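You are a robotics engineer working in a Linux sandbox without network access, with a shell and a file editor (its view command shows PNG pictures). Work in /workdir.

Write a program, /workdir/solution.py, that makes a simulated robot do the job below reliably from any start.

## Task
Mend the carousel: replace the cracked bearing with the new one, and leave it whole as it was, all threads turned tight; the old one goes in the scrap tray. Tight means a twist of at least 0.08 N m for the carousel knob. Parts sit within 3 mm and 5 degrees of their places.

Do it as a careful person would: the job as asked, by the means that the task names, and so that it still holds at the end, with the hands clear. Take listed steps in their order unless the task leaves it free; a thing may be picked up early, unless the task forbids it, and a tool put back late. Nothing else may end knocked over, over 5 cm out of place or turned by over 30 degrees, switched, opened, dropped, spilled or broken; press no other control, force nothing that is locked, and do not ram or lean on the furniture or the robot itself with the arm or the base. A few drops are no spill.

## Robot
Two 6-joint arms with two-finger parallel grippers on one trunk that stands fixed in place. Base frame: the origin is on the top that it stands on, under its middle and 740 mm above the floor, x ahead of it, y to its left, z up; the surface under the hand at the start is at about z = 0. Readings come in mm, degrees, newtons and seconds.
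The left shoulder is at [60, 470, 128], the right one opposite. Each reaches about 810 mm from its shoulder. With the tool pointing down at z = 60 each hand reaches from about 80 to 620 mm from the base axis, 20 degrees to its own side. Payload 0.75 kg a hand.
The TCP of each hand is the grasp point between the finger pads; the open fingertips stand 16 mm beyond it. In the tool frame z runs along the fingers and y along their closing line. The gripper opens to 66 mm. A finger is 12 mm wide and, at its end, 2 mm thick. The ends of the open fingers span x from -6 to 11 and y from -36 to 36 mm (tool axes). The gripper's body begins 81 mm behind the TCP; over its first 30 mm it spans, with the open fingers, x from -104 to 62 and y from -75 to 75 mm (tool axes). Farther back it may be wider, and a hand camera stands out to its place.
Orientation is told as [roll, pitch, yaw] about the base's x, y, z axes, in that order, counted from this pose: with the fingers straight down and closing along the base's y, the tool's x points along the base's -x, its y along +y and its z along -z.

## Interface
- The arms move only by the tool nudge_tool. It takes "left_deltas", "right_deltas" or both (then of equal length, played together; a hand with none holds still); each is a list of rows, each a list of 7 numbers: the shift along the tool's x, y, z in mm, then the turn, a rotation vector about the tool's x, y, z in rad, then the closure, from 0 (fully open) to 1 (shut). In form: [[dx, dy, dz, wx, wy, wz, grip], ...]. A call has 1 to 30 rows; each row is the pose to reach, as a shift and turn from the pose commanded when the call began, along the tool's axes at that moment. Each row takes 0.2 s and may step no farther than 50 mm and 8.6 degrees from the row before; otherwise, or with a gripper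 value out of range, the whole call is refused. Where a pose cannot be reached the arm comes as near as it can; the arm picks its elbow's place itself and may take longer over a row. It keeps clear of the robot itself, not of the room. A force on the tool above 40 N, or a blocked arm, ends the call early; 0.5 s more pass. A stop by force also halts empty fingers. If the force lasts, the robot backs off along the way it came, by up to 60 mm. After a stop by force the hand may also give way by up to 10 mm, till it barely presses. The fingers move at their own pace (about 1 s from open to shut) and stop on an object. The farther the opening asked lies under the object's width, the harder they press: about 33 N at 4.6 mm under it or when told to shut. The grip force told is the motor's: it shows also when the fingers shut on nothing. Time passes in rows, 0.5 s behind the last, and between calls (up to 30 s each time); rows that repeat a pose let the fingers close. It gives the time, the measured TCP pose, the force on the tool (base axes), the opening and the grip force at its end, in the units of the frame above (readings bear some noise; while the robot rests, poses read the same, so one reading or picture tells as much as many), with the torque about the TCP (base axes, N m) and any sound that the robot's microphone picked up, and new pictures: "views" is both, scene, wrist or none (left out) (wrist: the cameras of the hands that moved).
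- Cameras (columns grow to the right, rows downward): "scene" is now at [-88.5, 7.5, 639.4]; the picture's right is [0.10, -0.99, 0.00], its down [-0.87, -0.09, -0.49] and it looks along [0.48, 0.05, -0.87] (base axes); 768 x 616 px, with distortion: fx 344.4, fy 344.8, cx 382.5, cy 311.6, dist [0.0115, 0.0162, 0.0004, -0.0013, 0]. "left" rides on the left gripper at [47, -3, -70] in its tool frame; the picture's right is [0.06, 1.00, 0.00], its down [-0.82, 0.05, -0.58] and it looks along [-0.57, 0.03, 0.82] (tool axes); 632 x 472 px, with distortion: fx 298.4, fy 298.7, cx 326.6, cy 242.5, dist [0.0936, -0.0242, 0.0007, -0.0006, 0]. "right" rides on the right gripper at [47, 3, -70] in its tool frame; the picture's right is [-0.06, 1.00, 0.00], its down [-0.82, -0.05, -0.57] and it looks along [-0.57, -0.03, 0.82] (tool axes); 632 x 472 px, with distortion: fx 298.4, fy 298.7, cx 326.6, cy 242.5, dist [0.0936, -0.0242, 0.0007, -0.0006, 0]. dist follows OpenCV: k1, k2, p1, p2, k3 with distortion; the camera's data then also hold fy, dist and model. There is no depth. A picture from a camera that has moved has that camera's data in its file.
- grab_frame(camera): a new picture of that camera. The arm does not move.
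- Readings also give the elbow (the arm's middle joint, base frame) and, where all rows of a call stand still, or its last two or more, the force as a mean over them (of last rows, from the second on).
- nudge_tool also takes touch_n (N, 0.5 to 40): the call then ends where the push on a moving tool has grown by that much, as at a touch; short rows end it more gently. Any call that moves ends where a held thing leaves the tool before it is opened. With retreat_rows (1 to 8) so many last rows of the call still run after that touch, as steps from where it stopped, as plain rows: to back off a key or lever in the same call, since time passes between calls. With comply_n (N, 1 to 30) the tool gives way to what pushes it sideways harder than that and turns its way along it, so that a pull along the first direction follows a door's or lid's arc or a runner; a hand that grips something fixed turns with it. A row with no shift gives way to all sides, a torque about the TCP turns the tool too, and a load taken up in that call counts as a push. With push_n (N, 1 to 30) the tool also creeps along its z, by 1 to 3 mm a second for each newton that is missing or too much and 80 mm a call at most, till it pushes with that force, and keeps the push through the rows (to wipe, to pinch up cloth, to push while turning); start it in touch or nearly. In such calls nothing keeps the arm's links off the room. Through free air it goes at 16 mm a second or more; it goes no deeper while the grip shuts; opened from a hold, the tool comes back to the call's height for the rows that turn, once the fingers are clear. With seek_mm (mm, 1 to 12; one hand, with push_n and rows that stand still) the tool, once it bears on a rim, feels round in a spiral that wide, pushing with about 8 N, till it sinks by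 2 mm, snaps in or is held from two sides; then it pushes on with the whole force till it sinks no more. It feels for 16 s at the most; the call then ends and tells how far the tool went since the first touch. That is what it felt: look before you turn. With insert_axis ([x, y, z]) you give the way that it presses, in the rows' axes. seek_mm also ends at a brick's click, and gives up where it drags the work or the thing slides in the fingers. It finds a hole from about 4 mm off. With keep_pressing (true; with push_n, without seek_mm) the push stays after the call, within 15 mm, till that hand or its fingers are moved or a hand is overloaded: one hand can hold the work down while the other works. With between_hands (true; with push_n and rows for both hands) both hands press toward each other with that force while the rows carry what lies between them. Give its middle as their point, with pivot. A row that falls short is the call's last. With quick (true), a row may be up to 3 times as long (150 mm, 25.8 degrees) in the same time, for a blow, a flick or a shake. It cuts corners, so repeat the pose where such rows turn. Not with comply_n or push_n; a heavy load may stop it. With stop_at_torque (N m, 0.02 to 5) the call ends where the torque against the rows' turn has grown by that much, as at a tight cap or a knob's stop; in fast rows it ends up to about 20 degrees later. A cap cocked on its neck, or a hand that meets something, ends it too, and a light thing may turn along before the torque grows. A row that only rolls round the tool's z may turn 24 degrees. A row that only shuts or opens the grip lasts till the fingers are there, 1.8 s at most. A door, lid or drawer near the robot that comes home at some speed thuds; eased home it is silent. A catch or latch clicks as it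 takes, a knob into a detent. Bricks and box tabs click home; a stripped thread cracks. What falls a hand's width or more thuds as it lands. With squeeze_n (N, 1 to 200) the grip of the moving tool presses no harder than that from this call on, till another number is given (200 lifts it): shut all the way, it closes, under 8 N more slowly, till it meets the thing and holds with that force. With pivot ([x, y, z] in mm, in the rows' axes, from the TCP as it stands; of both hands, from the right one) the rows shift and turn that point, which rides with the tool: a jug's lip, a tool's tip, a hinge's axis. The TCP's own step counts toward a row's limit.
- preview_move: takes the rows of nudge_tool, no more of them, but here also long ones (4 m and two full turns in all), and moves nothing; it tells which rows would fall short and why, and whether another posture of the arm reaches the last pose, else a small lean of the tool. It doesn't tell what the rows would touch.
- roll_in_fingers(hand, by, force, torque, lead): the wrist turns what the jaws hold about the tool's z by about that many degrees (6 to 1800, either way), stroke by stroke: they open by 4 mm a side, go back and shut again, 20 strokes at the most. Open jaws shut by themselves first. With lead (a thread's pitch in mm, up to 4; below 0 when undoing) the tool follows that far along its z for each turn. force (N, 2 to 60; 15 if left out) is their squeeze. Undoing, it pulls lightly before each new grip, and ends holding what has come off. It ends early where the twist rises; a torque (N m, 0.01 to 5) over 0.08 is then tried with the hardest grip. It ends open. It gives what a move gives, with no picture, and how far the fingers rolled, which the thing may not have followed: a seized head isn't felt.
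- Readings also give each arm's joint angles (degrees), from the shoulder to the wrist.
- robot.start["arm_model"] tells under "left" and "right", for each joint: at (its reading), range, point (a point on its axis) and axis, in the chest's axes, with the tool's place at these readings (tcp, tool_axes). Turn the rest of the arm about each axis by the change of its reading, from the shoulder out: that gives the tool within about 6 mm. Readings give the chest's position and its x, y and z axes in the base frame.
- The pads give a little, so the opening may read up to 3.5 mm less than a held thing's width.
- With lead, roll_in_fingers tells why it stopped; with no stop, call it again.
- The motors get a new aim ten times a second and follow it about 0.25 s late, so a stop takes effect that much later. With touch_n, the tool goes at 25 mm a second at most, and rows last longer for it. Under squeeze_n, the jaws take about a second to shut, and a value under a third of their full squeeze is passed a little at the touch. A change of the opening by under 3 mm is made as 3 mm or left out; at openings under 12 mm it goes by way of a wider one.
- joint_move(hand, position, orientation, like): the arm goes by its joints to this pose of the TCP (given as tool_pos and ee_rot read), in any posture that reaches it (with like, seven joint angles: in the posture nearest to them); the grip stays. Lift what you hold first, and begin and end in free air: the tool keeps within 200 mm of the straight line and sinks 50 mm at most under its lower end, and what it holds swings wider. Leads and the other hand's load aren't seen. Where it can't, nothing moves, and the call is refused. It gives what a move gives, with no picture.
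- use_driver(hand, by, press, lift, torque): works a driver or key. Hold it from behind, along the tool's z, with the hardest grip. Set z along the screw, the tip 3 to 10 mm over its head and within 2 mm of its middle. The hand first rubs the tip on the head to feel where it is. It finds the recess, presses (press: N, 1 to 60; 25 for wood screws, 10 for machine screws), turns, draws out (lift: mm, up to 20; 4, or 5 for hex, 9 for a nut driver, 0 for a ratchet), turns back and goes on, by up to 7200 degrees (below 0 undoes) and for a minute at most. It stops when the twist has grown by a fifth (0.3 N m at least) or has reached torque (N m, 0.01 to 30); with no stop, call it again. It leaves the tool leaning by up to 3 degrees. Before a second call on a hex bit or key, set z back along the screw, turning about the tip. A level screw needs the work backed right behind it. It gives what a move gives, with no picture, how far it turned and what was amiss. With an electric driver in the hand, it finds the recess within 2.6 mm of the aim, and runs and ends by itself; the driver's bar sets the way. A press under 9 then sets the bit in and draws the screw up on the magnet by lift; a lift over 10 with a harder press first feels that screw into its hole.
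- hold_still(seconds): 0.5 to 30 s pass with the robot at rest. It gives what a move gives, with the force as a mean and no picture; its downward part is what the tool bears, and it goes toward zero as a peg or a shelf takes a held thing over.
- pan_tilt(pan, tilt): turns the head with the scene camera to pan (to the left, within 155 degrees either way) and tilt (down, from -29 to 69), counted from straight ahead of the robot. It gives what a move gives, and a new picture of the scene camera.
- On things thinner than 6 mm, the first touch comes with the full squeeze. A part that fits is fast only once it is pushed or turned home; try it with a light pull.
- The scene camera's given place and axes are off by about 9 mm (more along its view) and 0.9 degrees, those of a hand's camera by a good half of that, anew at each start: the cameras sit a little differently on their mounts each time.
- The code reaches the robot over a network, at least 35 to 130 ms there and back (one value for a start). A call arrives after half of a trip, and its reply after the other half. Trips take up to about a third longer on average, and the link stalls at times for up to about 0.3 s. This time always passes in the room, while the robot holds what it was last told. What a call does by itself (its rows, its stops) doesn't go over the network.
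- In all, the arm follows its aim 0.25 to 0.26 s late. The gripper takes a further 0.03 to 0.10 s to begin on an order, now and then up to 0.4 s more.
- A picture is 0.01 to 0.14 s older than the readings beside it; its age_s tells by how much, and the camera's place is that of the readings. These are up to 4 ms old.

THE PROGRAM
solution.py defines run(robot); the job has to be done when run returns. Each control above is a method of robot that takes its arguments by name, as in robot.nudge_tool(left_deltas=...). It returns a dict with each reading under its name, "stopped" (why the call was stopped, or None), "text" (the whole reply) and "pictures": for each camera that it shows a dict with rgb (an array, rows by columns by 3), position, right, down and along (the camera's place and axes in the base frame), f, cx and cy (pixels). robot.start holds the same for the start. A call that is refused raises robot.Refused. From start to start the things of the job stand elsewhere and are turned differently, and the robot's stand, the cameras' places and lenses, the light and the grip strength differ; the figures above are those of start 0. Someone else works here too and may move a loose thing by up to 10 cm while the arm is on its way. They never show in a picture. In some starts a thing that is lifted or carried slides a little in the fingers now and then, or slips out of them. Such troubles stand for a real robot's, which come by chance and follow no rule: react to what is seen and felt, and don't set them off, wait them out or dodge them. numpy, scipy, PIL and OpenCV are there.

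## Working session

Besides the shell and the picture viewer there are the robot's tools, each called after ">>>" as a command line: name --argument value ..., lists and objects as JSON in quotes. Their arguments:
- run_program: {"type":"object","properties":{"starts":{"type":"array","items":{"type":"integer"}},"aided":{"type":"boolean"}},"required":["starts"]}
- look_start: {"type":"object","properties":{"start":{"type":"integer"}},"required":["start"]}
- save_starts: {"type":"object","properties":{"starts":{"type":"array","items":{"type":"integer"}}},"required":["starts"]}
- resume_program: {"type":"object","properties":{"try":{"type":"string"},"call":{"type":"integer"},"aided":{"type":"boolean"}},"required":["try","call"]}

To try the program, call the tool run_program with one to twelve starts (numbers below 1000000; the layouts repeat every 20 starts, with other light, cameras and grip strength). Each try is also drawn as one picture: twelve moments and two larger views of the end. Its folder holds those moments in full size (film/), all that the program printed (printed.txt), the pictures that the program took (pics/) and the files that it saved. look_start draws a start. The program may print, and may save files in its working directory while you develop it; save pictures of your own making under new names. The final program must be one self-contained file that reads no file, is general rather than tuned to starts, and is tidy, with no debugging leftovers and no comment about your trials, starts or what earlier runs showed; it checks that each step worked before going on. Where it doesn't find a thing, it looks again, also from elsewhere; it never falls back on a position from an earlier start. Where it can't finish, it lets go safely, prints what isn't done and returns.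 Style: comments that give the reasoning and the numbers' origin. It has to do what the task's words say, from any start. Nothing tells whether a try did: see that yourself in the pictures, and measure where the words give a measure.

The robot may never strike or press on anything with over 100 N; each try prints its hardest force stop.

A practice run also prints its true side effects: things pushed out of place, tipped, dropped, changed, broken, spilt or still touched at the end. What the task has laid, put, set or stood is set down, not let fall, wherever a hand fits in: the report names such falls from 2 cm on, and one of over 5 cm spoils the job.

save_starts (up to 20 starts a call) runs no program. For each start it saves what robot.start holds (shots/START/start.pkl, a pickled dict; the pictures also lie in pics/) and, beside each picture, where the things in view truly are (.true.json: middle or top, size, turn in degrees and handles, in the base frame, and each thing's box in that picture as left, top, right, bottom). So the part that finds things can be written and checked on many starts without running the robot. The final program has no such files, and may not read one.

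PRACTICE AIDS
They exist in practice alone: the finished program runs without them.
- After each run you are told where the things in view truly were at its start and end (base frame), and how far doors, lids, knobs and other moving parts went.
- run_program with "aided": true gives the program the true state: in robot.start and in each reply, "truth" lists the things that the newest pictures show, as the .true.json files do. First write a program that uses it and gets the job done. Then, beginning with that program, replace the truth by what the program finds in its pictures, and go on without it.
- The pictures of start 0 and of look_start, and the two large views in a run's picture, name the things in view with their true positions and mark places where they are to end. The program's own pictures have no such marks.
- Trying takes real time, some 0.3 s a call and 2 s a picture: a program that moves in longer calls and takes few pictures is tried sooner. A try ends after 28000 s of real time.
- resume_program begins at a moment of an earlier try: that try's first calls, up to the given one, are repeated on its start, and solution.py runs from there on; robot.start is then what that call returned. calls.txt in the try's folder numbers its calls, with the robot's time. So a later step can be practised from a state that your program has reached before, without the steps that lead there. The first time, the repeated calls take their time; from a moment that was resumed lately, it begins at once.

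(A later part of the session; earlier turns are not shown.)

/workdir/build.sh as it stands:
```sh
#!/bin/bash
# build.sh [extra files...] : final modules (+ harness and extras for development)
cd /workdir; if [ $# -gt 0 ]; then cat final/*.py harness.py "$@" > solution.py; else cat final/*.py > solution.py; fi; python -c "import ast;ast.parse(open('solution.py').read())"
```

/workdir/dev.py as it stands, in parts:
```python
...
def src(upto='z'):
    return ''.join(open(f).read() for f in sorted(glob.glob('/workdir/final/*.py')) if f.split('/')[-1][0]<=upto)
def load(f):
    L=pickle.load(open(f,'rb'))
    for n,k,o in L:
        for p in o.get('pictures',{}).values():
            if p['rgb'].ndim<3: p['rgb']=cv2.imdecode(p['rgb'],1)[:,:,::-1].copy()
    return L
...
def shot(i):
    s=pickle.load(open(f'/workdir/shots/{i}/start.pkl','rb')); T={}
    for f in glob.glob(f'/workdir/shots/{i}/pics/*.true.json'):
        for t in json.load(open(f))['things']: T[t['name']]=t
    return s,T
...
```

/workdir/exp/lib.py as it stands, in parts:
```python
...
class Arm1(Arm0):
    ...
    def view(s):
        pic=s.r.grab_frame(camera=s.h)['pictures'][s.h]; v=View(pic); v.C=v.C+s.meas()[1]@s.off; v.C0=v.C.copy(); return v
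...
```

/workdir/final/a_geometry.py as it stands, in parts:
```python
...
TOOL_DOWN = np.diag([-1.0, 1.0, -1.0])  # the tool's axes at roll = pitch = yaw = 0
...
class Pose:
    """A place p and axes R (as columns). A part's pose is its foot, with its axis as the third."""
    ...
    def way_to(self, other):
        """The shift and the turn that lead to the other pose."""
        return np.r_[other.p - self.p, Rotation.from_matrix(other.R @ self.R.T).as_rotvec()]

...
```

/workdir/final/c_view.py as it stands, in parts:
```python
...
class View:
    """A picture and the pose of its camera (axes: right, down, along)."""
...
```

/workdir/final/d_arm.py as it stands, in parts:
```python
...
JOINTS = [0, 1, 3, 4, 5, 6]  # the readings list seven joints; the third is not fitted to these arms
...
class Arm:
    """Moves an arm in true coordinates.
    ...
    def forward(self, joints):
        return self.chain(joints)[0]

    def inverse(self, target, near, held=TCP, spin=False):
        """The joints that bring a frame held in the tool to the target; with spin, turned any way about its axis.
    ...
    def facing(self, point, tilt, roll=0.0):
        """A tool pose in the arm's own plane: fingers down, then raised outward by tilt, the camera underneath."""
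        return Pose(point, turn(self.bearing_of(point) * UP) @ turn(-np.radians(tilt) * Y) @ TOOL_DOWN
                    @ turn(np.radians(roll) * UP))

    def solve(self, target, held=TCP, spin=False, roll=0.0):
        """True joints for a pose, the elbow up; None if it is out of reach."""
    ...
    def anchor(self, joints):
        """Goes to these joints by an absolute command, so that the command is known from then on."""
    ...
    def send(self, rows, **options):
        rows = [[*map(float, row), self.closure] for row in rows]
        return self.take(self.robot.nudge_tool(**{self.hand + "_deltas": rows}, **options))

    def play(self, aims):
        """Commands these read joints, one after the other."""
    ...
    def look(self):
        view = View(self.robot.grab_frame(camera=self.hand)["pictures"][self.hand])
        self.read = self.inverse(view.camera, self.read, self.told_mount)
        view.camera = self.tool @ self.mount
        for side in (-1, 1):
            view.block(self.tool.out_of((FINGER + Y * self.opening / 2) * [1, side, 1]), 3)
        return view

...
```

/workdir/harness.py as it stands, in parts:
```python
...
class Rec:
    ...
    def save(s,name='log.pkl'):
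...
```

>>> run_program --starts '[10,7]' --aided true

```text
start 10: the program ran to its end; ended at 247 s after 140 calls; force stops 0; side effects: none; picture: runs/008_start10/film.png
truly, at the start (base frame, mm): new bearing middle [167.0, -172.0, 8.0], turned 136.0 degrees; ring dish middle [250.0, 50.0, 63.0], turned -90.0 degrees; earring disc middle [250.0, 50.0, 124.0], turned -90.0 degrees; walnut collar middle [250.0, 50.0, 142.0], turned -90.0 degrees; carousel knob middle [250.0, 50.0, 162.0], turned -90.0 degrees; scrap top [262.0, -114.0, 4.0], turned -99.0 degrees; marble carousel base middle [250.0, 50.0, 79.0], turned -90.0 degrees; leaflet middle [471.0, 104.0, 133.0], turned -96.0 degrees; scrap tray middle [262.0, -114.0, 15.0], turned -99.0 degrees
truly, at the end (base frame, mm): new bearing middle [167.0, -172.0, 8.0], turned 136.0 degrees; ring dish middle [250.0, 50.0, 63.0], turned -90.0 degrees; earring disc middle [250.0, 50.0, 124.0], turned -90.0 degrees; walnut collar middle [250.0, 50.0, 142.0], turned -90.0 degrees; carousel knob middle [250.0, 50.0, 162.0], turned -90.0 degrees; scrap top [262.0, -114.0, 4.0], turned -99.0 degrees; ball of yarn middle [590.0, -510.0, 39.0], turned -78.0 degrees; thread spool middle [590.0, 590.0, 22.0], turned -90.0 degrees; thread spool middle [590.0, 650.0, 22.0], turned -90.0 degrees
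22 -0.02 -0.18  1.21]
right 110 270 20 0 q 0.81 moved [ 6.87 -9.84 -7.   -2.93 -1.31  0.  ] err [ 0.23  0.15 -0.14 -0.44 -0.12  0.01] creep 0.34
right 90 200 45 0 q 0.84 moved [ 2.4  -2.66  0.86  0.64 -0.54  0.  ] err [ 0.06  0.22 -0.32 -0.71  0.08  0.34] creep 0.865
right 100 230 30 35 q 0.81 moved [ 2.46 -0.71 -0.41  0.29 -0.53 -0.  ] err [-0.14  0.13 -0.23  0.25  0.27  0.3 ] creep 0.086
right 100 230 30 -35 q 0.83 moved [-0.39  1.64  0.39  0.31 -0.24 -0.  ] err [ 0.38  0.09 -0.19 -0.67 -0.5   0.74] creep 0.462
unreachable 0 250 0
unreachable 0 240 0
unreachable 0 240 0
unreachable 0 250 0
right 110 270 20 0 q 0.83 moved [-0.3  -0.23 -0.18 -0.74  0.19  0.  ] err [ 0.17  0.04 -0.09 -0.24 -0.21  0.3 ] creep 0.334
 offs [-0.01 -0.21 -0.09  1.06 -1.51  2.56] x [-0.01 -0.31 -0.09  0.35 -0.5   0.85  1.73  0.27  0.29 -0.37  0.22  0.15  0.22  0.64] cost 21.004113927426687 [251.73  55.11   0.  ]
 free mount [-0.03 -0.15 -0.3   1.1  -1.24  2.58] [ 2.13  0.54 -0.05] 16.26678970754186
 settle 6 [1.1, 0.8, 0.9, 1.8, 0.7, 0.4] [-0.45 -0.03  0.64] [ 0.07 -0.06 -0.02 -0.12  0.05  0.23]
 settle 6 [0.6, 1.4, 1.2, 1.5, 0.8, 0.5] [-0.06 -0.5  -1.71] [-0.07 -0.09  0.47  0.24 -0.42 -0.33]
 settle 6 [1.0, 1.2, 0.3, 1.0, 0.4, 0.3] [-0.14 -0.27  2.03] [ 0.03 -0.1  -0.23 -0.11  0.3   0.21]
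 settle 6 [1.1, 2.1, 2.4, 0.6, 0.3, 0.9] [-0.6   0.69  0.92] [ 0.1   0.06 -0.26 -0.08  0.17  0.29]
 settle 1 [0.3] [0.32 0.04 0.54] [-0.01  0.01 -0.11 -0.07  0.08  0.27]
 settle 4 [0.5, 0.8, 0.4, 0.3] [ 0.25  0.07 -0.01] [-0.02 -0.03  0.11  0.01 -0.22 -0.08]
 settle 3 [1.0, 1.2, 0.3] [-0.24 -0.17  0.63] [-0.   -0.08  0.01  0.08  0.02 -0.32]
 settle 5 [1.0, 0.6, 1.2, 0.8, 0.2] [-0.18  0.01 -0.  ] [ 0.08  0.05 -0.13 -0.26  0.22 -0.18]
 settle 1 [0.2] [ 0.02  0.23 -0.93] [-0.02  0.1   0.    0.09 -0.02  0.12]
 settle 1 [0.4] [-0.18  0.33  0.59] [ 0.07  0.02 -0.12 -0.17  0.06  0.07]
[[-0.02 -1.08 -0.74  0.02  0.06 -0.  ]
 [ 0.32  0.7   0.59 -0.06  0.14  0.23]]
 sing 150 [  0.14 -39.27 149.23   0.28  28.69   0.14] [-0.24 -1.2   4.34 -0.39 -0.6   0.09]
 sing 100 [  0.39 -33.44 155.81  -1.38  16.23   1.14] [ 0.02 -0.53 -0.79  0.39 -0.55 -0.24]
 sing 70 [  0.22 -27.01 160.12  -3.24   4.77   2.62] [ 0.08 -0.17  0.8   0.58  0.17 -0.47]
 sing 40 [ -0.64 -18.39 162.65  -1.74  -6.22   1.69] [-0.74  2.32  0.55 -0.14 -0.    0.51]
 sing 70 [  0.33 -28.37 159.87  -0.27   5.35   0.71] [-1.24 -1.54 -5.81 -0.31  1.19  0.04]
 sing 150 [ -0.34 -39.87 149.48   4.74  28.37  -5.2 ] [ 0.05 -6.28  2.27 -1.01  0.17 -1.89]

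start 7: the program crashed; ended at 249 s after 145 calls; force stops 0; side effects: none; picture: runs/008_start7/film.png
truly, at the start (base frame, mm): new bearing middle [220.0, -125.0, 8.0], turned -8.0 degrees; ring dish middle [300.0, 150.0, 63.0], turned -90.0 degrees; earring disc middle [300.0, 150.0, 124.0], turned -90.0 degrees; walnut collar middle [300.0, 150.0, 142.0], turned -90.0 degrees; carousel knob middle [300.0, 150.0, 162.0], turned -90.0 degrees; scrap top [330.0, -55.0, 4.0], turned -68.0 degrees; scrap tray middle [330.0, -55.0, 15.0], turned -68.0 degrees; marble carousel base middle [300.0, 150.0, 79.0], turned -90.0 degrees; leaflet middle [606.0, 104.0, 133.0], turned -89.0 degrees
truly, at the end (base frame, mm): new bearing middle [220.0, -125.0, 8.0], turned -8.0 degrees; ring dish middle [300.0, 150.0, 63.0], turned -90.0 degrees; earring disc middle [300.0, 150.0, 124.0], turned -90.0 degrees; walnut collar middle [300.0, 150.0, 142.0], turned -90.0 degrees; carousel knob middle [300.0, 150.0, 162.0], turned -90.0 degrees; scrap top [330.0, -55.0, 4.0], turned -68.0 degrees; ball of yarn middle [640.0, -410.0, 39.0], turned -78.0 degrees; scrap tray middle [330.0, -55.0, 15.0], turned -68.0 degrees; marble carousel base middle [300.0, 150.0, 79.0], turned -90.0 degrees
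 [3.3, 1.7, 4.6, 2.3, 1.7, 0.7] [-0.2   0.69 -0.94] [-0.03  0.46 -0.76  0.24  0.55 -0.24]
 settle 6 [1.6, 1.2, 1.2, 2.4, 1.3, 1.8] [ 0.24  1.77 -1.98] [ 0.13  0.56 -0.64 -0.38  0.13  0.1 ]
 settle 6 [0.2, 0.9, 0.7, 0.8, 1.7, 0.9] [-0.87 -0.11 -0.21] [ 0.01  0.12 -0.29  0.23  0.41  0.03]
[[ 0.03 -0.99 -1.33  0.06 -0.04  0.15]
 [ 0.26  0.93  0.5   0.05  0.38  0.34]]
 sing 150 [  0.14 -38.59 149.16  -0.76  28.1    0.96] [-2.26  0.51  5.94  0.04 -0.62  0.32]
 sing 100 [  0.1  -33.71 156.06   0.38  15.72  -0.19] [ 0.   -0.89 -1.32 -0.22 -0.02 -0.03]
 sing 70 [  0.35 -27.02 160.01  -4.22   5.1    4.56] [ 0.29 -0.4   1.02  0.01 -0.03  0.18]
 sing 40 [ -0.04 -18.89 162.91   0.19  -6.1    3.07] [ 0.63  0.21  0.04 -2.18  0.12  2.47]
 sing 70 [ -0.39 -28.87 160.05   9.58   6.13 -10.01] [ 1.22 -1.78 -5.18 -0.45  0.82 -0.64]
Traceback (most recent call last):
  File "solution.py", line 659, in run
    q=a.solve(a.facing(np.array([330,a.shoulder[1],z]),42)); a.go(q); print(' sing',z,np.degrees(a.joints),a.tool.way_to(a.forward(q))*[1,1,1,57,57,57])
                                                             ~~~~^^^
  File "solution.py", line 518, in go
    self.follow(path, free)
    ~~~~~~~~~~~^^^^^^^^^^^^
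  File "solution.py", line 528, in follow
    self.play(aims + aims[-1:])
    ~~~~~~~~~^^^^^^^^^^^^^^^^^^
  File "solution.py", line 633, in play
    r0=s.read.copy(); _play(s,aims); LOG.append((s.hand,r0,np.array(aims),s.read.copy(),s.way.copy()))
                      ~~~~~^^^^^^^^
  File "solution.py", line 499, in play
    stopped = self.send([TCP.way_to(self.command.inverse() @ pose) for pose in poses])["stopped"]
              ~~~~~~~~~^^^^^^^^^^^^^^^^^^^^^^^^^^^^^^^^^^^^^^^^^^^^^^^^^^^^^^^^^^^^^^^
  File "solution.py", line 493, in send
    return self.take(self.robot.nudge_tool(**{self.hand + "_deltas": rows}, **options))
                     ~~~~~~~~~~~~~~~~~~~~~^^^^^^^^^^^^^^^^^^^^^^^^^^^^^^^^^^^^^^^^^^^^
  File "solution.py", line 612, in g
    o=f(**k); s.log.append((n,k,o)); s.note(o); s.n+=1
Refused: row 1 steps farther than a row can; nothing moved
```

```bash
cd /workdir && head -c 5500 runs/008_start10/printed.txt; cat > t/a.py <<'E'
from dev import *
L=pickle.load(open('runs/008_start10/moves.pkl','rb'))
for h,r0,aims,r1,way in L[8:36]:
    print(h[0],len(aims),'lag',np.degrees(aims[-1]-r1),'moved',np.degrees(r1-r0),'way',way.astype(int))
E
./py t/a.py
```

```text
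left True [-7.61  1.33  3.89] [  0.45 -22.81  98.55  -0.01 103.61   0.6 ]
right True [-4.18 -1.22 -1.97] [  0.2  -22.62  98.35   0.1  103.62   0.28]
left 110 270 20 0 q 0.78 moved [16.63  3.37 -1.6   0.3  -1.1  -0.  ] err [ 0.03 -0.35  0.73  0.05 -0.33 -0.31] creep 0.166
left 90 200 45 0 q 0.81 moved [-9.98 -5.61  0.63 -0.95  1.17 -0.  ] err [-0.27 -0.23 -0.21 -0.06  0.01  0.26] creep 0.368
left 100 230 30 35 q 0.79 moved [-1.23  0.33 -0.    0.07  0.14 -0.  ] err [ 0.01  0.02  0.22  0.22  0.27 -0.42] creep 0.252
left 100 230 30 -35 q 0.81 moved [ 0.29  0.19 -0.32 -0.   -0.06 -0.  ] err [ 0.13 -0.04  0.25 -0.04 -0.1  -0.14] creep 0.239
left 0 250 0 0 q 0.77 moved [ 0.99 -0.97  0.37  0.2  -0.34  0.  ] err [-0.22  0.19  0.06  0.04 -0.1  -0.06] creep 0.077
left 0 240 0 100 q 0.9 moved [ 0.38 -0.65 -0.32  0.02 -0.34 -0.  ] err [-0.13  0.3   0.26 -0.07  0.05 -0.18] creep 0.148
left 0 240 0 -100 q 0.81 moved [ 0.87  0.09 -0.17  0.08 -0.13  0.  ] err [ 0.08 -0.14 -0.33  0.36 -0.02 -0.17] creep 0.137
left 0 250 0 0 q 0.78 moved [ 0.15  0.03  0.2   0.16 -0.15  0.  ] err [-0.19 -0.07  0.06  0.05 -0.14  0.  ] creep 0.22
left 110 270 20 0 q 0.8 moved [-0.67  0.18 -0.2   0.14  0.18 -0.  ] err [ 0.09 -0.73 -0.02 -0.06  0.29 -0.11] creep 0.225
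 offs [-0.35 -0.12 -0.47  2.99  0.7  -4.62] x [-0.5  -0.17 -0.47  1.    0.23 -1.54  1.52 -0.05  1.06 -0.21  0.66  0.31 -0.57 -0.46] cost 12.40336669111043 [245.47  46.33   0.  ]
 free mount [-0.35 -0.15 -0.53  2.99  0.77 -4.62] [ 0.93 -0.02  0.9 ] 9.470268504326693
 settle 6 [1.4, 2.2, 0.6, 0.5, 0.8, 1.1] [ 0.96 -0.54  0.83] [-0.2   0.06 -0.18  0.31 -0.05  0.17]
 settle 6 [2.0, 2.3, 0.9, 1.6, 0.7, 1.2] [0.16 1.14 0.57] [-0.   -0.16  0.07 -0.2   0.14 -0.09]
 settle 3 [0.7, 0.5, 0.1] [ 0.08  0.07 -0.25] [ 0.   -0.03  0.11 -0.04 -0.12  0.16]
 settle 6 [1.0, 0.6, 1.8, 2.4, 0.5, 1.0] [-0.1  -1.01 -0.12] [ 0.1   0.32 -0.45 -0.1   0.38 -0.07]
 settle 6 [2.3, 1.1, 0.5, 1.2, 0.7, 0.6] [-0.58  0.03 -2.09] [ 0.08  0.23 -0.02 -0.04  0.24  0.03]
 settle 4 [0.6, 1.0, 1.2, 0.4] [-0.22  0.3  -0.41] [ 0.17 -0.14  0.29 -0.41 -0.27  0.38]
 settle 6 [2.2, 1.4, 0.7, 0.6, 0.6, 0.8] [-0.79 -0.26 -2.21] [-0.06  0.19  0.1   0.42  0.02 -0.44]
 settle 5 [0.7, 0.9, 0.3, 1.2, 0.4] [-0.38 -0.04 -0.24] [ 0.16 -0.16  0.31 -0.31 -0.38  0.33]
 settle 6 [1.5, 1.7, 1.3, 0.8, 1.2, 1.1] [-1.06  0.45  0.36] [ 0.13 -0.19  0.19 -0.07 -0.05 -0.18]
 settle 3 [1.6, 0.9, 0.4] [ 0.38 -0.    0.45] [-0.01  0.11 -0.27 -0.09  0.3  -0.12]
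[[ 0.01 -0.85 -0.66  0.02 -0.07  0.02]
 [ 0.31  0.54  0.43  0.1   0.11  0.26]]
 sing 150 [  0.75 -39.61 148.97  -1.28  29.4    0.96] [ 0.66  1.33  2.45 -0.54 -0.7   0.41]
 sing 100 [  0.5  -33.43 156.39  -2.52  14.87   2.49] [-0.31  0.12 -0.07 -0.41  0.23 -0.01]
 sing 70 [ -0.03 -26.72 159.95  -3.78   5.04   3.66] [ 0.1  -1.3   1.71 -0.28 -0.22 -0.21]
 sing 40 [  0.26 -18.86 162.85   6.43  -6.35  -6.52] [-0.35 -1.24 -0.93 -0.57  0.38 -0.15]
 sing 70 [  0.26 -27.85 160.11  -2.62   5.38   3.37] [ 0.82  0.36 -1.81  0.36  0.41 -0.5 ]
 sing 150 [ -0.26 -40.02 148.87   1.96  29.41  -2.88] [ 0.39  2.15 -0.22 -0.02 -0.18  1.21]
right 110 270 20 0 q 0.81 moved [ 6.87 -9.84 -7.   -2.93 -1.31  0.  ] err [ 0.23  0.15 -0.14 -0.44 -0.12  0.01] creep 0.34
right 90 200 45 0 q 0.84 moved [ 2.4  -2.66  0.86  0.64 -0.54  0.  ] err [ 0.06  0.22 -0.32 -0.71  0.08  0.34] creep 0.865
right 100 230 30 35 q 0.81 moved [ 2.46 -0.71 -0.41  0.29 -0.53 -0.  ] err [-0.14  0.13 -0.23  0.25  0.27  0.3 ] creep 0.086
right 100 230 30 -35 q 0.83 moved [-0.39  1.64  0.39  0.31 -0.24 -0.  ] err [ 0.38  0.09 -0.19 -0.67 -0.5   0.74] creep 0.462
unreachable 0 250 0
unreachable 0 240 0
unreachable 0 240 0
unreachable 0 250 0
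right 110 270 20 0 q 0.83 moved [-0.3  -0.23 -0.18 -0.74  0.19  0.  ] err [ 0.17  0.04 -0.09 -0.24 -0.21  0.3 ] creep 0.334
 offs [-0.01 -0.21 -0.09  1.06 -1.51  2.56] x [-0.01 -0.31 -0.09  0.35 -0.5   0.85  1.73  0.27  0.29 -0.37  0.22  0.15  0.22  0.64] cost 21.004113927426687 [251.73  55.11   0.  ]
 free mount [-0.03 -0.15 -0.3   1.1  -1.24  2.58] [ 2.13  0.54 -0.05] 16.26678970754186
 settle 6 [1.1, 0.8, 0.9, 1.8, 0.7, 0.4] [-0.45 -0.03  0.64] [ 0.07 -0.06 -0.02 -0.12  0.05  0.23]
 settle 6 [0.6, 1.4, 1.2, 1.5, 0.8, 0.5] [-0.06 -0.5  -1.71] [-0.07 -0.09  0.47  0.24 -0.42 -0.33]
 settle 6 [1.0, 1.2, 0.3, 1.0, 0.4, 0.3] [-0.14 -0.27  2.03] [ 0.03 -0.1  -0.23 -0.11  0.3   0.21]
 settle 6 [1.1, 2.1, 2.4, 0.6, 0.3, 0.9] [-0.6   0.69  0.92] [ 0.1   0.06 -0.26 -0.08  0.17  0.29]
 settle 1 [0.3] [0.32 0.04 0.54] [-0.01  0.01 -0.11 -0.07  0.08  0.27]
 settle 4 [0.5, 0.8, 0.4, 0.3] [ 0.25  0.07 -0.01] [-0.02 -0.03  0.11  0.01 -0.22 -0.08]
 settle 3 [1.0, 1.2, 0.3] [-0.24 -0.17  0.63] [-0.   -0.08  0.01  0.08  0.02 -0.32]
 settle 5 [1.0, 0.6, 1.2, 0.8, 0.2] [-0.18  0.01 -0.  ] [ 0.08  0.05 -0.13 -0.26  0.22 -0.18]
 settle 1 [0.2] [ 0.02  0.23 -0.93] [-0.02  0.1   0.    0.09 -0.02  0.12]
 settle 1 [0.4] [-0.18  0.33  0.59] [ 0.07  0.02 -0.12 -0.17  0.06  0.07]
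[[-0.02 -1.08 -0.74  0.02  0.06 -0.  ]
 [ 0.32  0.7   0.59 -0.06  0.14  0.23]]
 sing 150 [  0.14 -39.27 149.23   0.28  28.69   0.14] [-0.24 -1.2   4.34 -0.39 -0.6   0.09]
 sing 100 [  0.39 -33.44 155.81  -1.38  16.23   1.14] [ 0.02 -0.53 -0.79  0.39 -0.55 -0.24]
 sing 70 [  0.22 -27.01 160.12  -3.24   4.77   2.62] [ 0.08 -0.17  0.8   0.58  0.17 -0.47]
 sing 40 [ -0.64 -18.39 162.65  -1.74  -6.22   1.69] [-0.74  2.32  0.55 -0.14 -0.    0.51]
 sing 70 [  0.33 -28.37 159.87  -0.27   5.35   0.71] [-1.24 -1.54 -5.81 -0.31  1.19  0.04]
 sing 150 [ -0.34 -39.87 149.4l 7 lag [ 0.03 -1.13  0.06  0.2  -0.44 -0.18] moved [  0.39 -37.08  44.7   -0.19 -27.98  -0.02] way [ 1 -1  1 -1 -1 -1]
l 7 lag [-0.28 -0.52 -0.71 -0.07 -0.69  0.27] moved [ -1.02  17.61  -9.26   0.7  -11.98   0.12] way [-1  1 -1  1 -1  1]
l 5 lag [-0.36 -0.57 -0.64  0.05 -0.7   0.34] moved [ 0.17 -0.38 -0.28 -0.12 -0.23 -0.08] way [-1  1 -1  1 -1  1]
l 5 lag [-0.33 -0.38 -0.89  0.08 -0.16  0.24] moved [-0.07 -0.22  0.29 -0.53 -0.53  0.11] way [-1  1 -1  1 -1  1]
l 5 lag [-0.22 -0.17 -1.2  -0.1  -0.21  0.44] moved [-0.11 -0.12  0.18  0.17  0.03 -0.18] way [-1  1 -1  1 -1  1]
l 5 lag [-0.31 -0.41 -0.91  0.26 -0.43  0.29] moved [ 0.08  0.39 -0.5  -0.34  0.54  0.22] way [-1  1 -1  1 -1  1]
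l 5 lag [-0.13 -0.42 -0.77 -0.12 -0.35  0.18] moved [-0.18 -0.05 -0.08  0.51 -0.1   0.05] way [-1  1 -1  1 -1  1]
l 2 lag [ 0.44 -1.4  -0.23 -0.29  0.03 -0.22] moved [ 0.19 -0.48  0.47 -0.45 -0.17 -0.25] way [ 1 -1  1 -1  1 -1]
l 5 lag [ 0.54 -1.32 -0.16 -0.43  0.04  0.12] moved [-0.1  -0.08 -0.02  0.14 -0.01 -0.34] way [ 1 -1  1 -1  1 -1]
l 5 lag [ 0.19 -1.56 -0.22  0.15 -0.03 -0.4 ] moved [ 0.61  0.27  0.11 -0.59  0.28  0.83] way [ 1 -1  1 -1  1 -1]
l 5 lag [ 0.41 -1.66 -0.22 -0.21 -0.28 -0.26] moved [-0.42 -0.    0.01  0.36  0.26 -0.38] way [ 1 -1  1 -1  1 -1]
l 5 lag [ 0.16 -1.55 -0.14  0.04 -0.05 -0.2 ] moved [ 0.3  -0.19 -0.07 -0.1  -0.24 -0.05] way [ 1 -1  1 -1  1 -1]
l 5 lag [ 0.26 -1.45 -0.31  0.09 -0.15 -0.17] moved [-0.21 -0.12  0.1   0.13  0.11 -0.07] way [ 1 -1  1 -1  1 -1]
l 2 lag [ 0.13 -1.38 -0.26  0.49 -0.31  0.18] moved [ 0.18 -0.26  0.14  0.01 -0.08  0.16] way [ 1 -1  1  1 -1  1]
l 5 lag [ 0.31 -1.43 -0.2   0.12 -0.08  0.24] moved [-0.18  0.06 -0.06  0.37 -0.23 -0.06] way [ 1 -1  1  1 -1  1]
l 5 lag [ 0.29 -1.44 -0.32  0.2  -0.19  0.08] moved [ 0.05  0.1   0.11 -0.23  0.1   0.15] way [ 1 -1  1  1 -1  1]
l 2 lag [ 0.47 -0.51 -0.94  0.03  0.05 -0.01] moved [ 0.08  2.1  -2.43  0.19  0.61 -0.4 ] way [ 1  1 -1  1  1 -1]
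l 5 lag [ 0.29 -0.75 -0.5   0.29 -0.38 -0.18] moved [ 0.18  0.14 -0.54 -0.25  0.42  0.17] way [ 1  1 -1  1  1 -1]
l 5 lag [ 0.18 -0.31 -0.8   0.01  0.2  -0.25] moved [ 0.11 -0.6   0.54  0.36 -0.57  0.12] way [ 1  1 -1  1  1 -1]
l 5 lag [ 0.4  -0.32 -1.18  0.15  0.02 -0.05] moved [-0.23  0.21  0.31 -0.3   0.29 -0.24] way [ 1  1 -1  1  1 -1]
l 5 lag [ 0.41 -0.31 -0.96 -0.01 -0.04 -0.1 ] moved [ 0.08  0.05 -0.46  0.18 -0.01  0.16] way [ 1  1 -1  1  1 -1]
l 5 lag [ 0.29 -0.66 -0.54  0.15 -0.37 -0.07] moved [ 0.14  0.39 -0.43 -0.24  0.26 -0.04] way [ 1  1 -1  1  1 -1]
l 2 lag [ 0.38 -1.75  0.19 -0.03 -0.4   0.45] moved [-0.01 -0.15  0.09  0.24 -0.56 -0.02] way [ 1 -1  1  1 -1  1]
l 5 lag [ 0.2  -1.48  0.01  0.12 -0.43  0.47] moved [ 0.18 -0.27  0.57 -0.15  0.01 -0.03] way [ 1 -1  1  1 -1  1]
l 5 lag [ 0.37 -1.67 -0.18 -0.05 -0.37  0.67] moved [-0.26  0.23  0.2   0.16 -0.05 -0.12] way [ 1 -1  1  1 -1  1]
l 5 lag [ 0.34 -1.32 -0.18  0.01 -0.42  0.53] moved [ 0.09 -0.44 -0.02 -0.05  0.07  0.27] way [ 1 -1  1  1 -1  1]
l 5 lag [ 0.23 -1.68 -0.09  0.22 -0.35  0.46] moved [ 0.1   0.51 -0.22 -0.28 -0.07  0.05] way [ 1 -1  1  1 -1  1]
l 5 lag [ 0.25 -1.81 -0.09  0.19 -0.65  0.47] moved [ 0.01 -0.01  0.    0.14  0.3  -0.06] way [ 1 -1  1  1 -1  1]
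```

```bash
cd /workdir && cat > t/a.py <<'E'
from dev import *
exec(src('d'))
L=load('runs/008_start10/log.pkl')
class R: start=L[0][2]
A={h:Arm(R,h) for h in ('left','right')}
def tool(o,h): return Pose(o[h+'_tool_pos'],Rotation.from_euler('xyz',o[h+'_ee_rot'],degrees=True).as_matrix()@TOOL_DOWN)
for h,a in A.items():
    E=[];C=[];C2=[]
    for n,k,o in L:
        if h+'_tool_pos' in o:
            q=np.radians(o[h+'_joint angles'])[JOINTS]; last=o
            if h+'_deltas' in k: E.append(a.forward(q).way_to(tool(o,h))*[1,1,1,57.3,57.3,57.3])
        if h in o.get('pictures',{}):
            cam=View(o['pictures'][h]).camera
            C.append(a.told_mount.way_to(a.forward(q).inverse()@cam)*[1,1,1,57.3,57.3,57.3]); C2.append(a.told_mount.way_to(tool(last,h).inverse()@cam)*[1,1,1,57.3,57.3,57.3])
    print(h,'tool-fk',np.mean(E,0),np.std(E,0)); print(np.c_[C,C2]); 
print(L[8][2]['text']); print(L[9][2]['text']); print(L[9][2].keys())
E
./py t/a.py
```

```text
left tool-fk [ 0.01 -0.12 -0.05  0.   -0.    0.01] [0.25 0.21 0.32 0.05 0.04 0.05]
[[ 0.2   0.24 -0.34  0.03  0.01  0.05  0.   -0.    0.   -0.   -0.   -0.  ]
 [ 0.3  -0.09  0.16 -0.05 -0.07  0.14  0.28  0.07  0.4  -0.05 -0.02  0.09]
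 [ 0.8  -0.02 -0.04  0.04  0.1   0.04  0.8   0.3   0.01  0.04  0.05  0.01]
 [ 1.21  0.6  -0.33  0.03  0.05 -0.02  1.45  0.4  -0.72  0.05  0.09 -0.01]
 [ 1.35 -0.43 -0.24  0.11  0.09 -0.01  1.41 -0.37 -0.38  0.1   0.03 -0.05]
 [ 0.68  0.57 -0.09 -0.04 -0.01  0.05  0.62  0.95  0.06 -0.09 -0.05  0.05]
 [ 0.34  0.18 -0.3  -0.02  0.02 -0.03  0.05  0.15  0.29  0.03  0.04  0.03]
 [ 0.57  0.15  0.44  0.17  0.01 -0.01  0.81 -0.09  0.23  0.14 -0.03  0.04]
 [-0.17 -0.53  0.12  0.04 -0.04  0.    0.19 -0.3   0.37 -0.06 -0.12 -0.02]
 [ 0.73 -0.16 -0.21  0.05  0.08  0.06  0.67  0.24 -0.04  0.05  0.09 -0.01]
 [ 0.88  0.4  -0.13  0.   -0.02 -0.08  1.06  0.39 -0.02  0.02  0.06 -0.04]]
right tool-fk [ 0.06 -0.21  0.02 -0.01  0.01 -0.  ] [0.28 0.19 0.32 0.05 0.05 0.05]
[[ 0.2   0.09 -0.09  0.07  0.08  0.05 -0.   -0.    0.    0.   -0.   -0.  ]
 [ 0.19 -0.11  0.03 -0.02  0.1  -0.02  0.01 -0.1  -0.09 -0.02  0.06  0.  ]
 [-0.83  0.77  0.19  0.08 -0.07 -0.   -1.13  0.89  0.05  0.07 -0.01  0.05]
 [-0.47  0.64  0.1   0.13  0.01  0.07 -0.77  1.13  0.14  0.19 -0.11  0.05]
 [-0.21  0.49  0.05  0.04 -0.05  0.07 -0.19  0.36  0.1   0.01 -0.02  0.01]
 [-1.82  0.81 -0.37  0.16 -0.11  0.04 -1.73  0.53  0.04  0.21 -0.03  0.03]
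 [-0.82  1.01 -0.38  0.13 -0.07 -0.   -1.13  1.12 -0.22  0.12 -0.04  0.06]]
t: 12.9
left_tool_pos: [221.4, 131.4, 202.0]
left_ee_rot: [1.0, -45.7, -65.2]
left_ft_force: [0.9, -2.0, 0.3]
left_ft_torque: [0.07, 0.01, 0.0]
left_gripper_width: 65.9
left_grasp_force: 0.1
left_joint angles: [65.0, -21.6, 0.0, 128.5, -1.8, 27.5, 1.4]
left_elbow: [37.2, 520.0, 428.8]
right_tool_pos: [291.6, -469.2, 301.4]
right_ee_rot: [0.1, -0.7, -0.1]
right_ft_force: [1.5, -0.1, 0.6]
right_ft_torque: [0.0, -0.01, 0.0]
right_gripper_width: 65.9
right_grasp_force: 0.1
right_joint angles: [0.1, -22.8, 0.0, 98.7, 0.1, 103.5, 0.2]
right_elbow: [-2.0, -469.9, 428.0]
left joints allow a turn about the tool's z of: [170.0, -170.0]
chest position: [0.0, 0.1, 127.9]
chest axes: [[1.0, 0.0, 0.0], [0.0, 1.0, 0.0], [0.0, 0.0, 1.0]]
head pan, tilt: [0.0, 61.9]
taken
dict_keys(['stopped', 'text', 'taken', 'truth', 'pictures'])
```

```bash
cd /workdir && cat > t/a.py <<'E'
from dev import *
exec(src('d'))
def tool(o,h): return Pose(o[h+'_tool_pos'],Rotation.from_euler('xyz',o[h+'_ee_rot'],degrees=True).as_matrix()@TOOL_DOWN)
for run in ('003_start10','007_start10'):
  L=load(f'runs/{run}/log.pkl')
  class R: start=shot(10)[0]
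  a=Arm(R,'left'); h='left'; C=[]
  for n,k,o in L:
    if h+'_tool_pos' in o: last=o
    if h in o.get('pictures',{}):
        cam=View(o['pictures'][h]).camera
        C.append(np.r_[a.told_mount.way_to(tool(last,h).inverse()@cam)*[1,1,1,57.3,57.3,57.3],n=='grab_frame',np.array(last['left_joint angles'])[JOINTS]])
  print(np.array(C)[:22])
L=load('runs/008_start10/log.pkl')
for n,k,o in L[6:30]:
    if 'right_tool_pos' in o: print(o['t'],o['right_tool_pos'],o['right_ee_rot'],o['right_joint angles'])
E
./py t/a.py
```

```text
[[  0.    -0.     0.    -0.    -0.    -0.     0.    61.1   23.8   47.7    0.   109.8   60.7 ]
 [  0.72   0.37   0.4    0.     0.06  -0.03   0.    65.6   17.5   65.1    0.    98.4   -0.1 ]
 [  0.48   0.31   0.09   0.01   0.06  -0.04   0.    65.5   21.2   65.1    0.    95.4   -0.1 ]
 [  0.9    0.29  -0.22   0.06   0.08  -0.03   0.    65.6    4.3   91.5    0.    66.     0.1 ]
 [  1.21   0.39  -0.14   0.01   0.02   0.01   0.    65.6   -6.7  109.7   -0.3   48.8    0.2 ]
 [  1.22   0.13   0.01  -0.01   0.01  -0.03   0.    65.6  -11.3  121.9    0.1   36.2   -0.2 ]
 [  1.45   0.28  -0.35   0.08   0.03  -0.     0.    65.7  -17.5  133.8   -0.5   25.2    0.4 ]
 [  1.36   0.07  -0.49   0.03   0.01  -0.     0.    65.7  -17.9  142.9   -1.3   11.     1.2 ]
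 [  1.44   0.25  -0.21   0.03   0.04   0.     0.    65.8  -21.1  140.1   -1.2   18.2   -8.2 ]
 [  1.38   0.63  -0.4    0.04   0.05  -0.03   0.    65.8  -21.2  140.1   -0.2   18.4    9.8 ]
 [  1.54   0.31  -0.61   0.09   0.02  -0.02   0.    65.7  -21.2  140.    -0.5   18.2    0.3 ]
 [  1.29   0.3   -0.16   0.07   0.01   0.04   0.    65.7  -12.8  121.5    0.1   37.8   -0.1 ]
 [  1.19   0.11  -0.22   0.07   0.03   0.01   0.    65.6  -12.7  121.4    0.3   37.8   -0.5 ]
 [  1.19   0.11  -0.22   0.05   0.02  -0.04   0.    65.4  -12.7  121.4    0.6   37.8   -0.8 ]
 [  0.86   0.09  -0.24   0.     0.    -0.04   0.    65.1  -12.7  121.3    0.8   37.8   -1.2 ]
 [  1.38   0.31   0.13   0.01   0.01  -0.01   0.    64.6  -12.7  121.3    1.3   37.9   -2.1 ]
 [  1.38   0.28   0.13  -0.     0.02  -0.05   0.    64.6  -12.7  121.3    1.2   37.9   -2.1 ]
 [  1.09   0.15  -0.04  -0.02   0.01  -0.04   0.    64.8  -12.7  121.2    0.8   37.9   -1.5 ]
 [  1.2    0.36  -0.04   0.12   0.09   0.02   0.    65.   -12.7  121.2    0.5   37.9   -1.  ]
 [  0.85   0.05  -0.29   0.03   0.07  -0.06   0.    65.3  -12.6  121.2    0.3   37.9   -0.7 ]
 [  0.98   0.5   -0.13   0.05   0.07  -0.02   0.    65.5  -12.6  121.2    0.1   37.9   -0.4 ]
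 [  1.16   0.35  -0.49   0.12   0.05   0.01   0.    65.9  -12.6  121.2   -0.2   37.9    0.3 ]]
[[  0.23   0.07   0.02  -0.02  -0.02  -0.05   0.    12.8   -0.8  135.8   -4.5   43.6    6.7 ]
 [ -0.01  -0.06  -0.1   -0.03   0.01  -0.04   0.    12.9   -7.9  131.7   -3.8   56.2    6.5 ]
 [  1.53   0.31  -0.44   0.04   0.06   0.03   1.    66.3   -6.   112.3    0.5   38.6   -0.4 ]
 [  1.4    0.34  -0.34   0.04   0.01   0.02   1.    66.5   -2.8  113.3    0.2   33.9    0.4 ]
 [  1.08   0.23  -0.33   0.05   0.09  -0.03   1.    66.5    0.3  112.2    0.1   32.1   -0.3 ]
 [  1.1    0.1   -0.28  -0.     0.01  -0.04   0.    66.8    0.4  111.9   -0.6   32.1    0.4 ]
 [  1.27   0.26  -0.62   0.06   0.08   0.     1.    66.8   -1.6  105.8   -0.5   41.4    0.3 ]
 [  0.88   0.25   0.01  -0.01   0.03   0.02   0.    23.5   -7.8  155.1   -4.3   -3.7    3.8 ]
 [  0.66   0.37  -0.3   -0.03   0.03   0.     0.    24.1  -22.   153.9    0.9   13.6   -1.1 ]
 [  1.1    0.26  -0.22   0.07  -0.    -0.03   1.    66.4   -4.9  114.2    0.1   36.    -0.4 ]
 [  1.41   0.3   -0.12   0.06   0.03   0.01   1.    66.1   -1.6  114.5    0.4   32.1   -0.1 ]
 [  1.03   0.18  -0.44   0.03   0.09   0.01   1.    66.9    1.5  113.8   -1.3   29.3    1.3 ]
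 [  1.2    0.28  -0.3    0.06   0.02   0.02   0.    67.     1.5  113.7   -1.3   29.3    1.6 ]
 [  0.87   0.28  -0.53   0.08   0.11  -0.02   1.    67.    -1.5  104.4   -1.    43.1    1.4 ]
 [  1.07   0.12  -0.44  -0.01   0.06   0.     0.    40.4    0.2  143.4   -4.4   -0.1    3.7 ]
 [  0.88   0.6   -0.04   0.08   0.     0.03   0.    41.1  -11.3  142.8   -1.    13.9    0.7 ]
 [  1.52   0.45  -0.18   0.1    0.01   0.03   1.    66.4   -3.1  117.6    0.4   30.6   -0.5 ]
 [  1.24   0.26  -0.05   0.05   0.01  -0.02   1.    66.6    1.   116.8   -1.1   27.4    1.4 ]
 [  1.36   0.44  -0.1    0.05   0.12   0.01   1.    67.1    3.6  115.6   -2.2   27.2    2.5 ]
 [  0.88   0.41  -0.31   0.06   0.08  -0.01   0.    67.4    3.7  115.5   -2.8   27.1    3.  ]
 [  1.25   0.09  -0.75   0.07   0.05  -0.02   1.    67.2   -1.9  102.3   -1.5   47.4    1.5 ]
 [  0.92   0.15   0.07   0.06   0.04  -0.01   0.    47.7  -23.8  163.3    7.1    6.    -9.5 ]]
10.3 [291.7, -468.9, 301.3] [0.1, -0.7, -0.1] [0.1, -22.8, 0.0, 98.6, 0.1, 103.5, 0.2]
12.9 [291.6, -469.2, 301.4] [0.1, -0.7, -0.1] [0.1, -22.8, 0.0, 98.7, 0.1, 103.5, 0.2]
16.1 [291.4, -469.2, 301.3] [0.1, -0.7, -0.1] [0.1, -22.9, 0.0, 98.7, 0.1, 103.5, 0.2]
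21.0 [291.1, -469.4, 301.2] [0.1, -0.7, -0.1] [0.1, -22.9, 0.0, 98.8, 0.1, 103.5, 0.2]
24.8 [290.8, -469.3, 301.3] [0.1, -0.7, -0.2] [0.0, -22.9, 0.0, 98.8, 0.1, 103.5, 0.2]
31.5 [290.6, -469.4, 301.4] [0.1, -0.7, -0.2] [0.0, -23.0, 0.0, 98.8, 0.2, 103.6, 0.2]
38.5 [290.4, -469.5, 301.4] [0.2, -0.7, -0.2] [0.0, -23.0, 0.0, 98.8, 0.2, 103.6, 0.1]
44.2 [290.3, -469.6, 301.5] [0.2, -0.7, -0.2] [0.0, -23.1, 0.0, 98.8, 0.2, 103.6, 0.1]
50.8 [290.3, -469.8, 301.5] [0.2, -0.7, -0.2] [0.0, -23.1, 0.0, 98.8, 0.2, 103.6, 0.1]
53.4 [290.2, -469.8, 301.6] [0.2, -0.7, -0.2] [-0.1, -23.1, 0.0, 98.8, 0.2, 103.6, 0.1]
56.1 [290.2, -469.8, 301.6] [0.2, -0.7, -0.2] [-0.1, -23.1, 0.0, 98.8, 0.2, 103.6, 0.1]
57.8 [290.2, -469.8, 301.6] [0.2, -0.7, -0.2] [-0.1, -23.1, 0.0, 98.8, 0.2, 103.6, 0.1]
59.4 [290.2, -469.8, 301.6] [0.2, -0.7, -0.2] [-0.1, -23.1, 0.0, 98.8, 0.2, 103.6, 0.1]
61.0 [290.2, -469.8, 301.6] [0.2, -0.7, -0.2] [-0.1, -23.1, 0.0, 98.8, 0.2, 103.6, 0.1]
62.7 [290.1, -469.8, 301.7] [0.2, -0.8, -0.2] [-0.1, -23.1, 0.0, 98.8, 0.2, 103.6, 0.1]
```

```bash
cd /workdir && python - <<'E'
s=open('final/d_arm.py').read()
s=s.replace('''        view = View(self.robot.grab_frame(camera=self.hand)["pictures"][self.hand])
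        self.read = self.inverse(view.camera, self.read, self.told_mount)
''','''        view = View(self.send([np.zeros(6)], views="wrist")["pictures"][self.hand])
''')
open('final/d_arm.py','w').write(s)
E
cat > exp/e7.py <<'E'
def run(robot):
    r=Rec(robot)
    try:
        a=Arm(r,'left'); q0=a.solve(a.facing(np.array([300,150,260]),25)); a.anchor(q0); rng=np.random.default_rng(0); D=np.radians
        way=np.array([1,1,-1,1,1,-1])
        styles={'same 2deg':[-2,-2,-1,0,0],'2deg 2rows':[-2,-2,-1,0,0],'2deg 1row':[-2,-2,0,0],'2deg slow':[-2,-2]+list(np.linspace(-1.8,0,10))+[0],'2deg ease':[-2,-2,-1.2,-.6,-.25,-.08,0,0],
          'dither':[-1.5,-1.5,1.2,1.2,-.95,-.95,.75,.75,-.6,-.6,.5,.5,-.4,-.4,.3,.3,-.2,-.2,0,0],'fastdither':[-2,1.8,-1.6,1.4,-1.25,1.1,-1,.9,-.8,.7,-.6,.5,-.4,.3,-.2,0,0]}
        for nm,st in styles.items():
            L=[];Pp=[];Cr=[]
            for i in range(7):
                q=q0+(0 if nm.startswith('same') else D(rng.normal(size=6)*0.4))
                a.play([q+D(x)*way for x in st]); r1=a.read.copy(); L.append(np.degrees(q-a.read)); Pp.append(a.forward(q).p-a.tool.p)
                if i<2: a.send([np.zeros(6)]*4); Cr.append(np.degrees(a.read-r1))
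            print(nm,'lag',np.mean(L,0),'sd',np.std(L,0),'pos sd',np.std(Pp,0),'creep',Cr[0],Cr[1])
        for j in range(6):
            e=np.eye(6)[j]; a.play([q0-D(2)*e]*2+[q0]*2); L=[]
            for k in range(10): a.play([q0+D(0.07)*e*k]); L.append(np.degrees(a.read-q0)[j])
            print(j,np.array(L))
    finally:
        r.save()
E
./build.sh exp/e7.py
```

```text
(no output)
```

>>> run_program --starts '[10]'

```text
start 10: the program ran to its end; ended at 213 s after 130 calls; force stops 0; side effects: none; picture: runs/009_start10/film.png
truly, at the start (base frame, mm): new bearing middle [167.0, -172.0, 8.0], turned 136.0 degrees; ring dish middle [250.0, 50.0, 63.0], turned -90.0 degrees; earring disc middle [250.0, 50.0, 124.0], turned -90.0 degrees; walnut collar middle [250.0, 50.0, 142.0], turned -90.0 degrees; carousel knob middle [250.0, 50.0, 162.0], turned -90.0 degrees; scrap top [262.0, -114.0, 4.0], turned -99.0 degrees; marble carousel base middle [250.0, 50.0, 79.0], turned -90.0 degrees; leaflet middle [471.0, 104.0, 133.0], turned -96.0 degrees; scrap tray middle [262.0, -114.0, 15.0], turned -99.0 degrees
truly, at the end (base frame, mm): new bearing middle [167.0, -172.0, 8.0], turned 136.0 degrees; ring dish middle [250.0, 50.0, 63.0], turned -90.0 degrees; earring disc middle [250.0, 50.0, 124.0], turned -90.0 degrees; walnut collar middle [250.0, 50.0, 142.0], turned -90.0 degrees; carousel knob middle [250.0, 50.0, 162.0], turned -90.0 degrees; scrap top [262.0, -114.0, 4.0], turned -99.0 degrees; leaflet middle [471.0, 104.0, 133.0], turned -96.0 degrees; marble carousel base middle [250.0, 50.0, 79.0], turned -90.0 degrees; scrap tray middle [262.0, -114.0, 15.0], turned -99.0 degrees
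same 2deg lag [ 0.29 -0.32 -0.94  0.17 -0.12 -0.32] sd [0.03 0.08 0.18 0.1  0.16 0.1 ] pos sd [0.51 0.36 0.53] creep [ 0.03  0.05 -0.09 -0.01  0.04  0.04] [ 0.02  0.03 -0.07 -0.01  0.04  0.02]
2deg 2rows lag [ 0.26 -0.21 -1.08  0.14  0.   -0.35] sd [0.06 0.13 0.16 0.11 0.11 0.09] pos sd [0.52 0.55 0.58] creep [ 0.04  0.06 -0.12 -0.02  0.06  0.05] [ 0.02  0.03 -0.09 -0.01  0.06  0.02]
2deg 1row lag [ 0.14 -0.3  -1.12  0.26  0.11 -0.53] sd [0.12 0.16 0.23 0.1  0.17 0.18] pos sd [0.65 0.6  0.76] creep [ 0.02 -0.03  0.02 -0.01 -0.09  0.03] [-0.   -0.03  0.02  0.04 -0.09 -0.11]
2deg slow lag [ 0.23 -0.23 -1.09  0.23 -0.06 -0.39] sd [0.07 0.07 0.14 0.13 0.16 0.11] pos sd [0.42 0.32 0.42] creep [ 0.01 -0.02 -0.01 -0.01 -0.07  0.01] [ 0.01  0.04 -0.1  -0.    0.06  0.01]
2deg ease lag [ 0.22 -0.19 -1.11  0.28 -0.04 -0.45] sd [0.08 0.07 0.1  0.08 0.1  0.12] pos sd [0.38 0.46 0.27] creep [ 0.02  0.03 -0.07 -0.01  0.04  0.02] [ 0.02  0.03 -0.09 -0.01  0.06  0.02]
dither lag [ 0.06 -0.58 -0.74 -0.08 -0.1  -0.03] sd [0.09 0.07 0.06 0.1  0.16 0.15] pos sd [1.03 0.41 0.5 ] creep [-0.   -0.   -0.04 -0.    0.04  0.  ] [ 0.01 -0.01 -0.01 -0.01  0.02  0.02]
fastdither lag [ 0.06 -0.6  -0.67 -0.11 -0.2   0.15] sd [0.07 0.07 0.12 0.08 0.27 0.11] pos sd [0.57 0.44 0.62] creep [0. 0. 0. 0. 0. 0.] [ 0.01 -0.04  0.04 -0.   -0.09  0.01]
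0 [-0.36 -0.29 -0.2  -0.19 -0.1   0.1   0.22  0.31  0.3   0.33]
1 [0.18 0.26 0.21 0.21 0.47 0.48 0.48 0.54 0.55 0.84]
2 [0.29 0.64 0.58 0.58 0.6  0.65 0.69 0.86 0.85 0.92]
3 [-0.15 -0.15  0.24  0.25  0.25  0.25  0.25  0.38  0.37  0.32]
4 [-0.14 -0.12 -0.14  0.36  0.38  0.39  0.41  0.43  0.88  0.9 ]
5 [-0.48 -0.5  -0.2  -0.03 -0.05  0.09  0.09  0.08  0.09  0.09]
```

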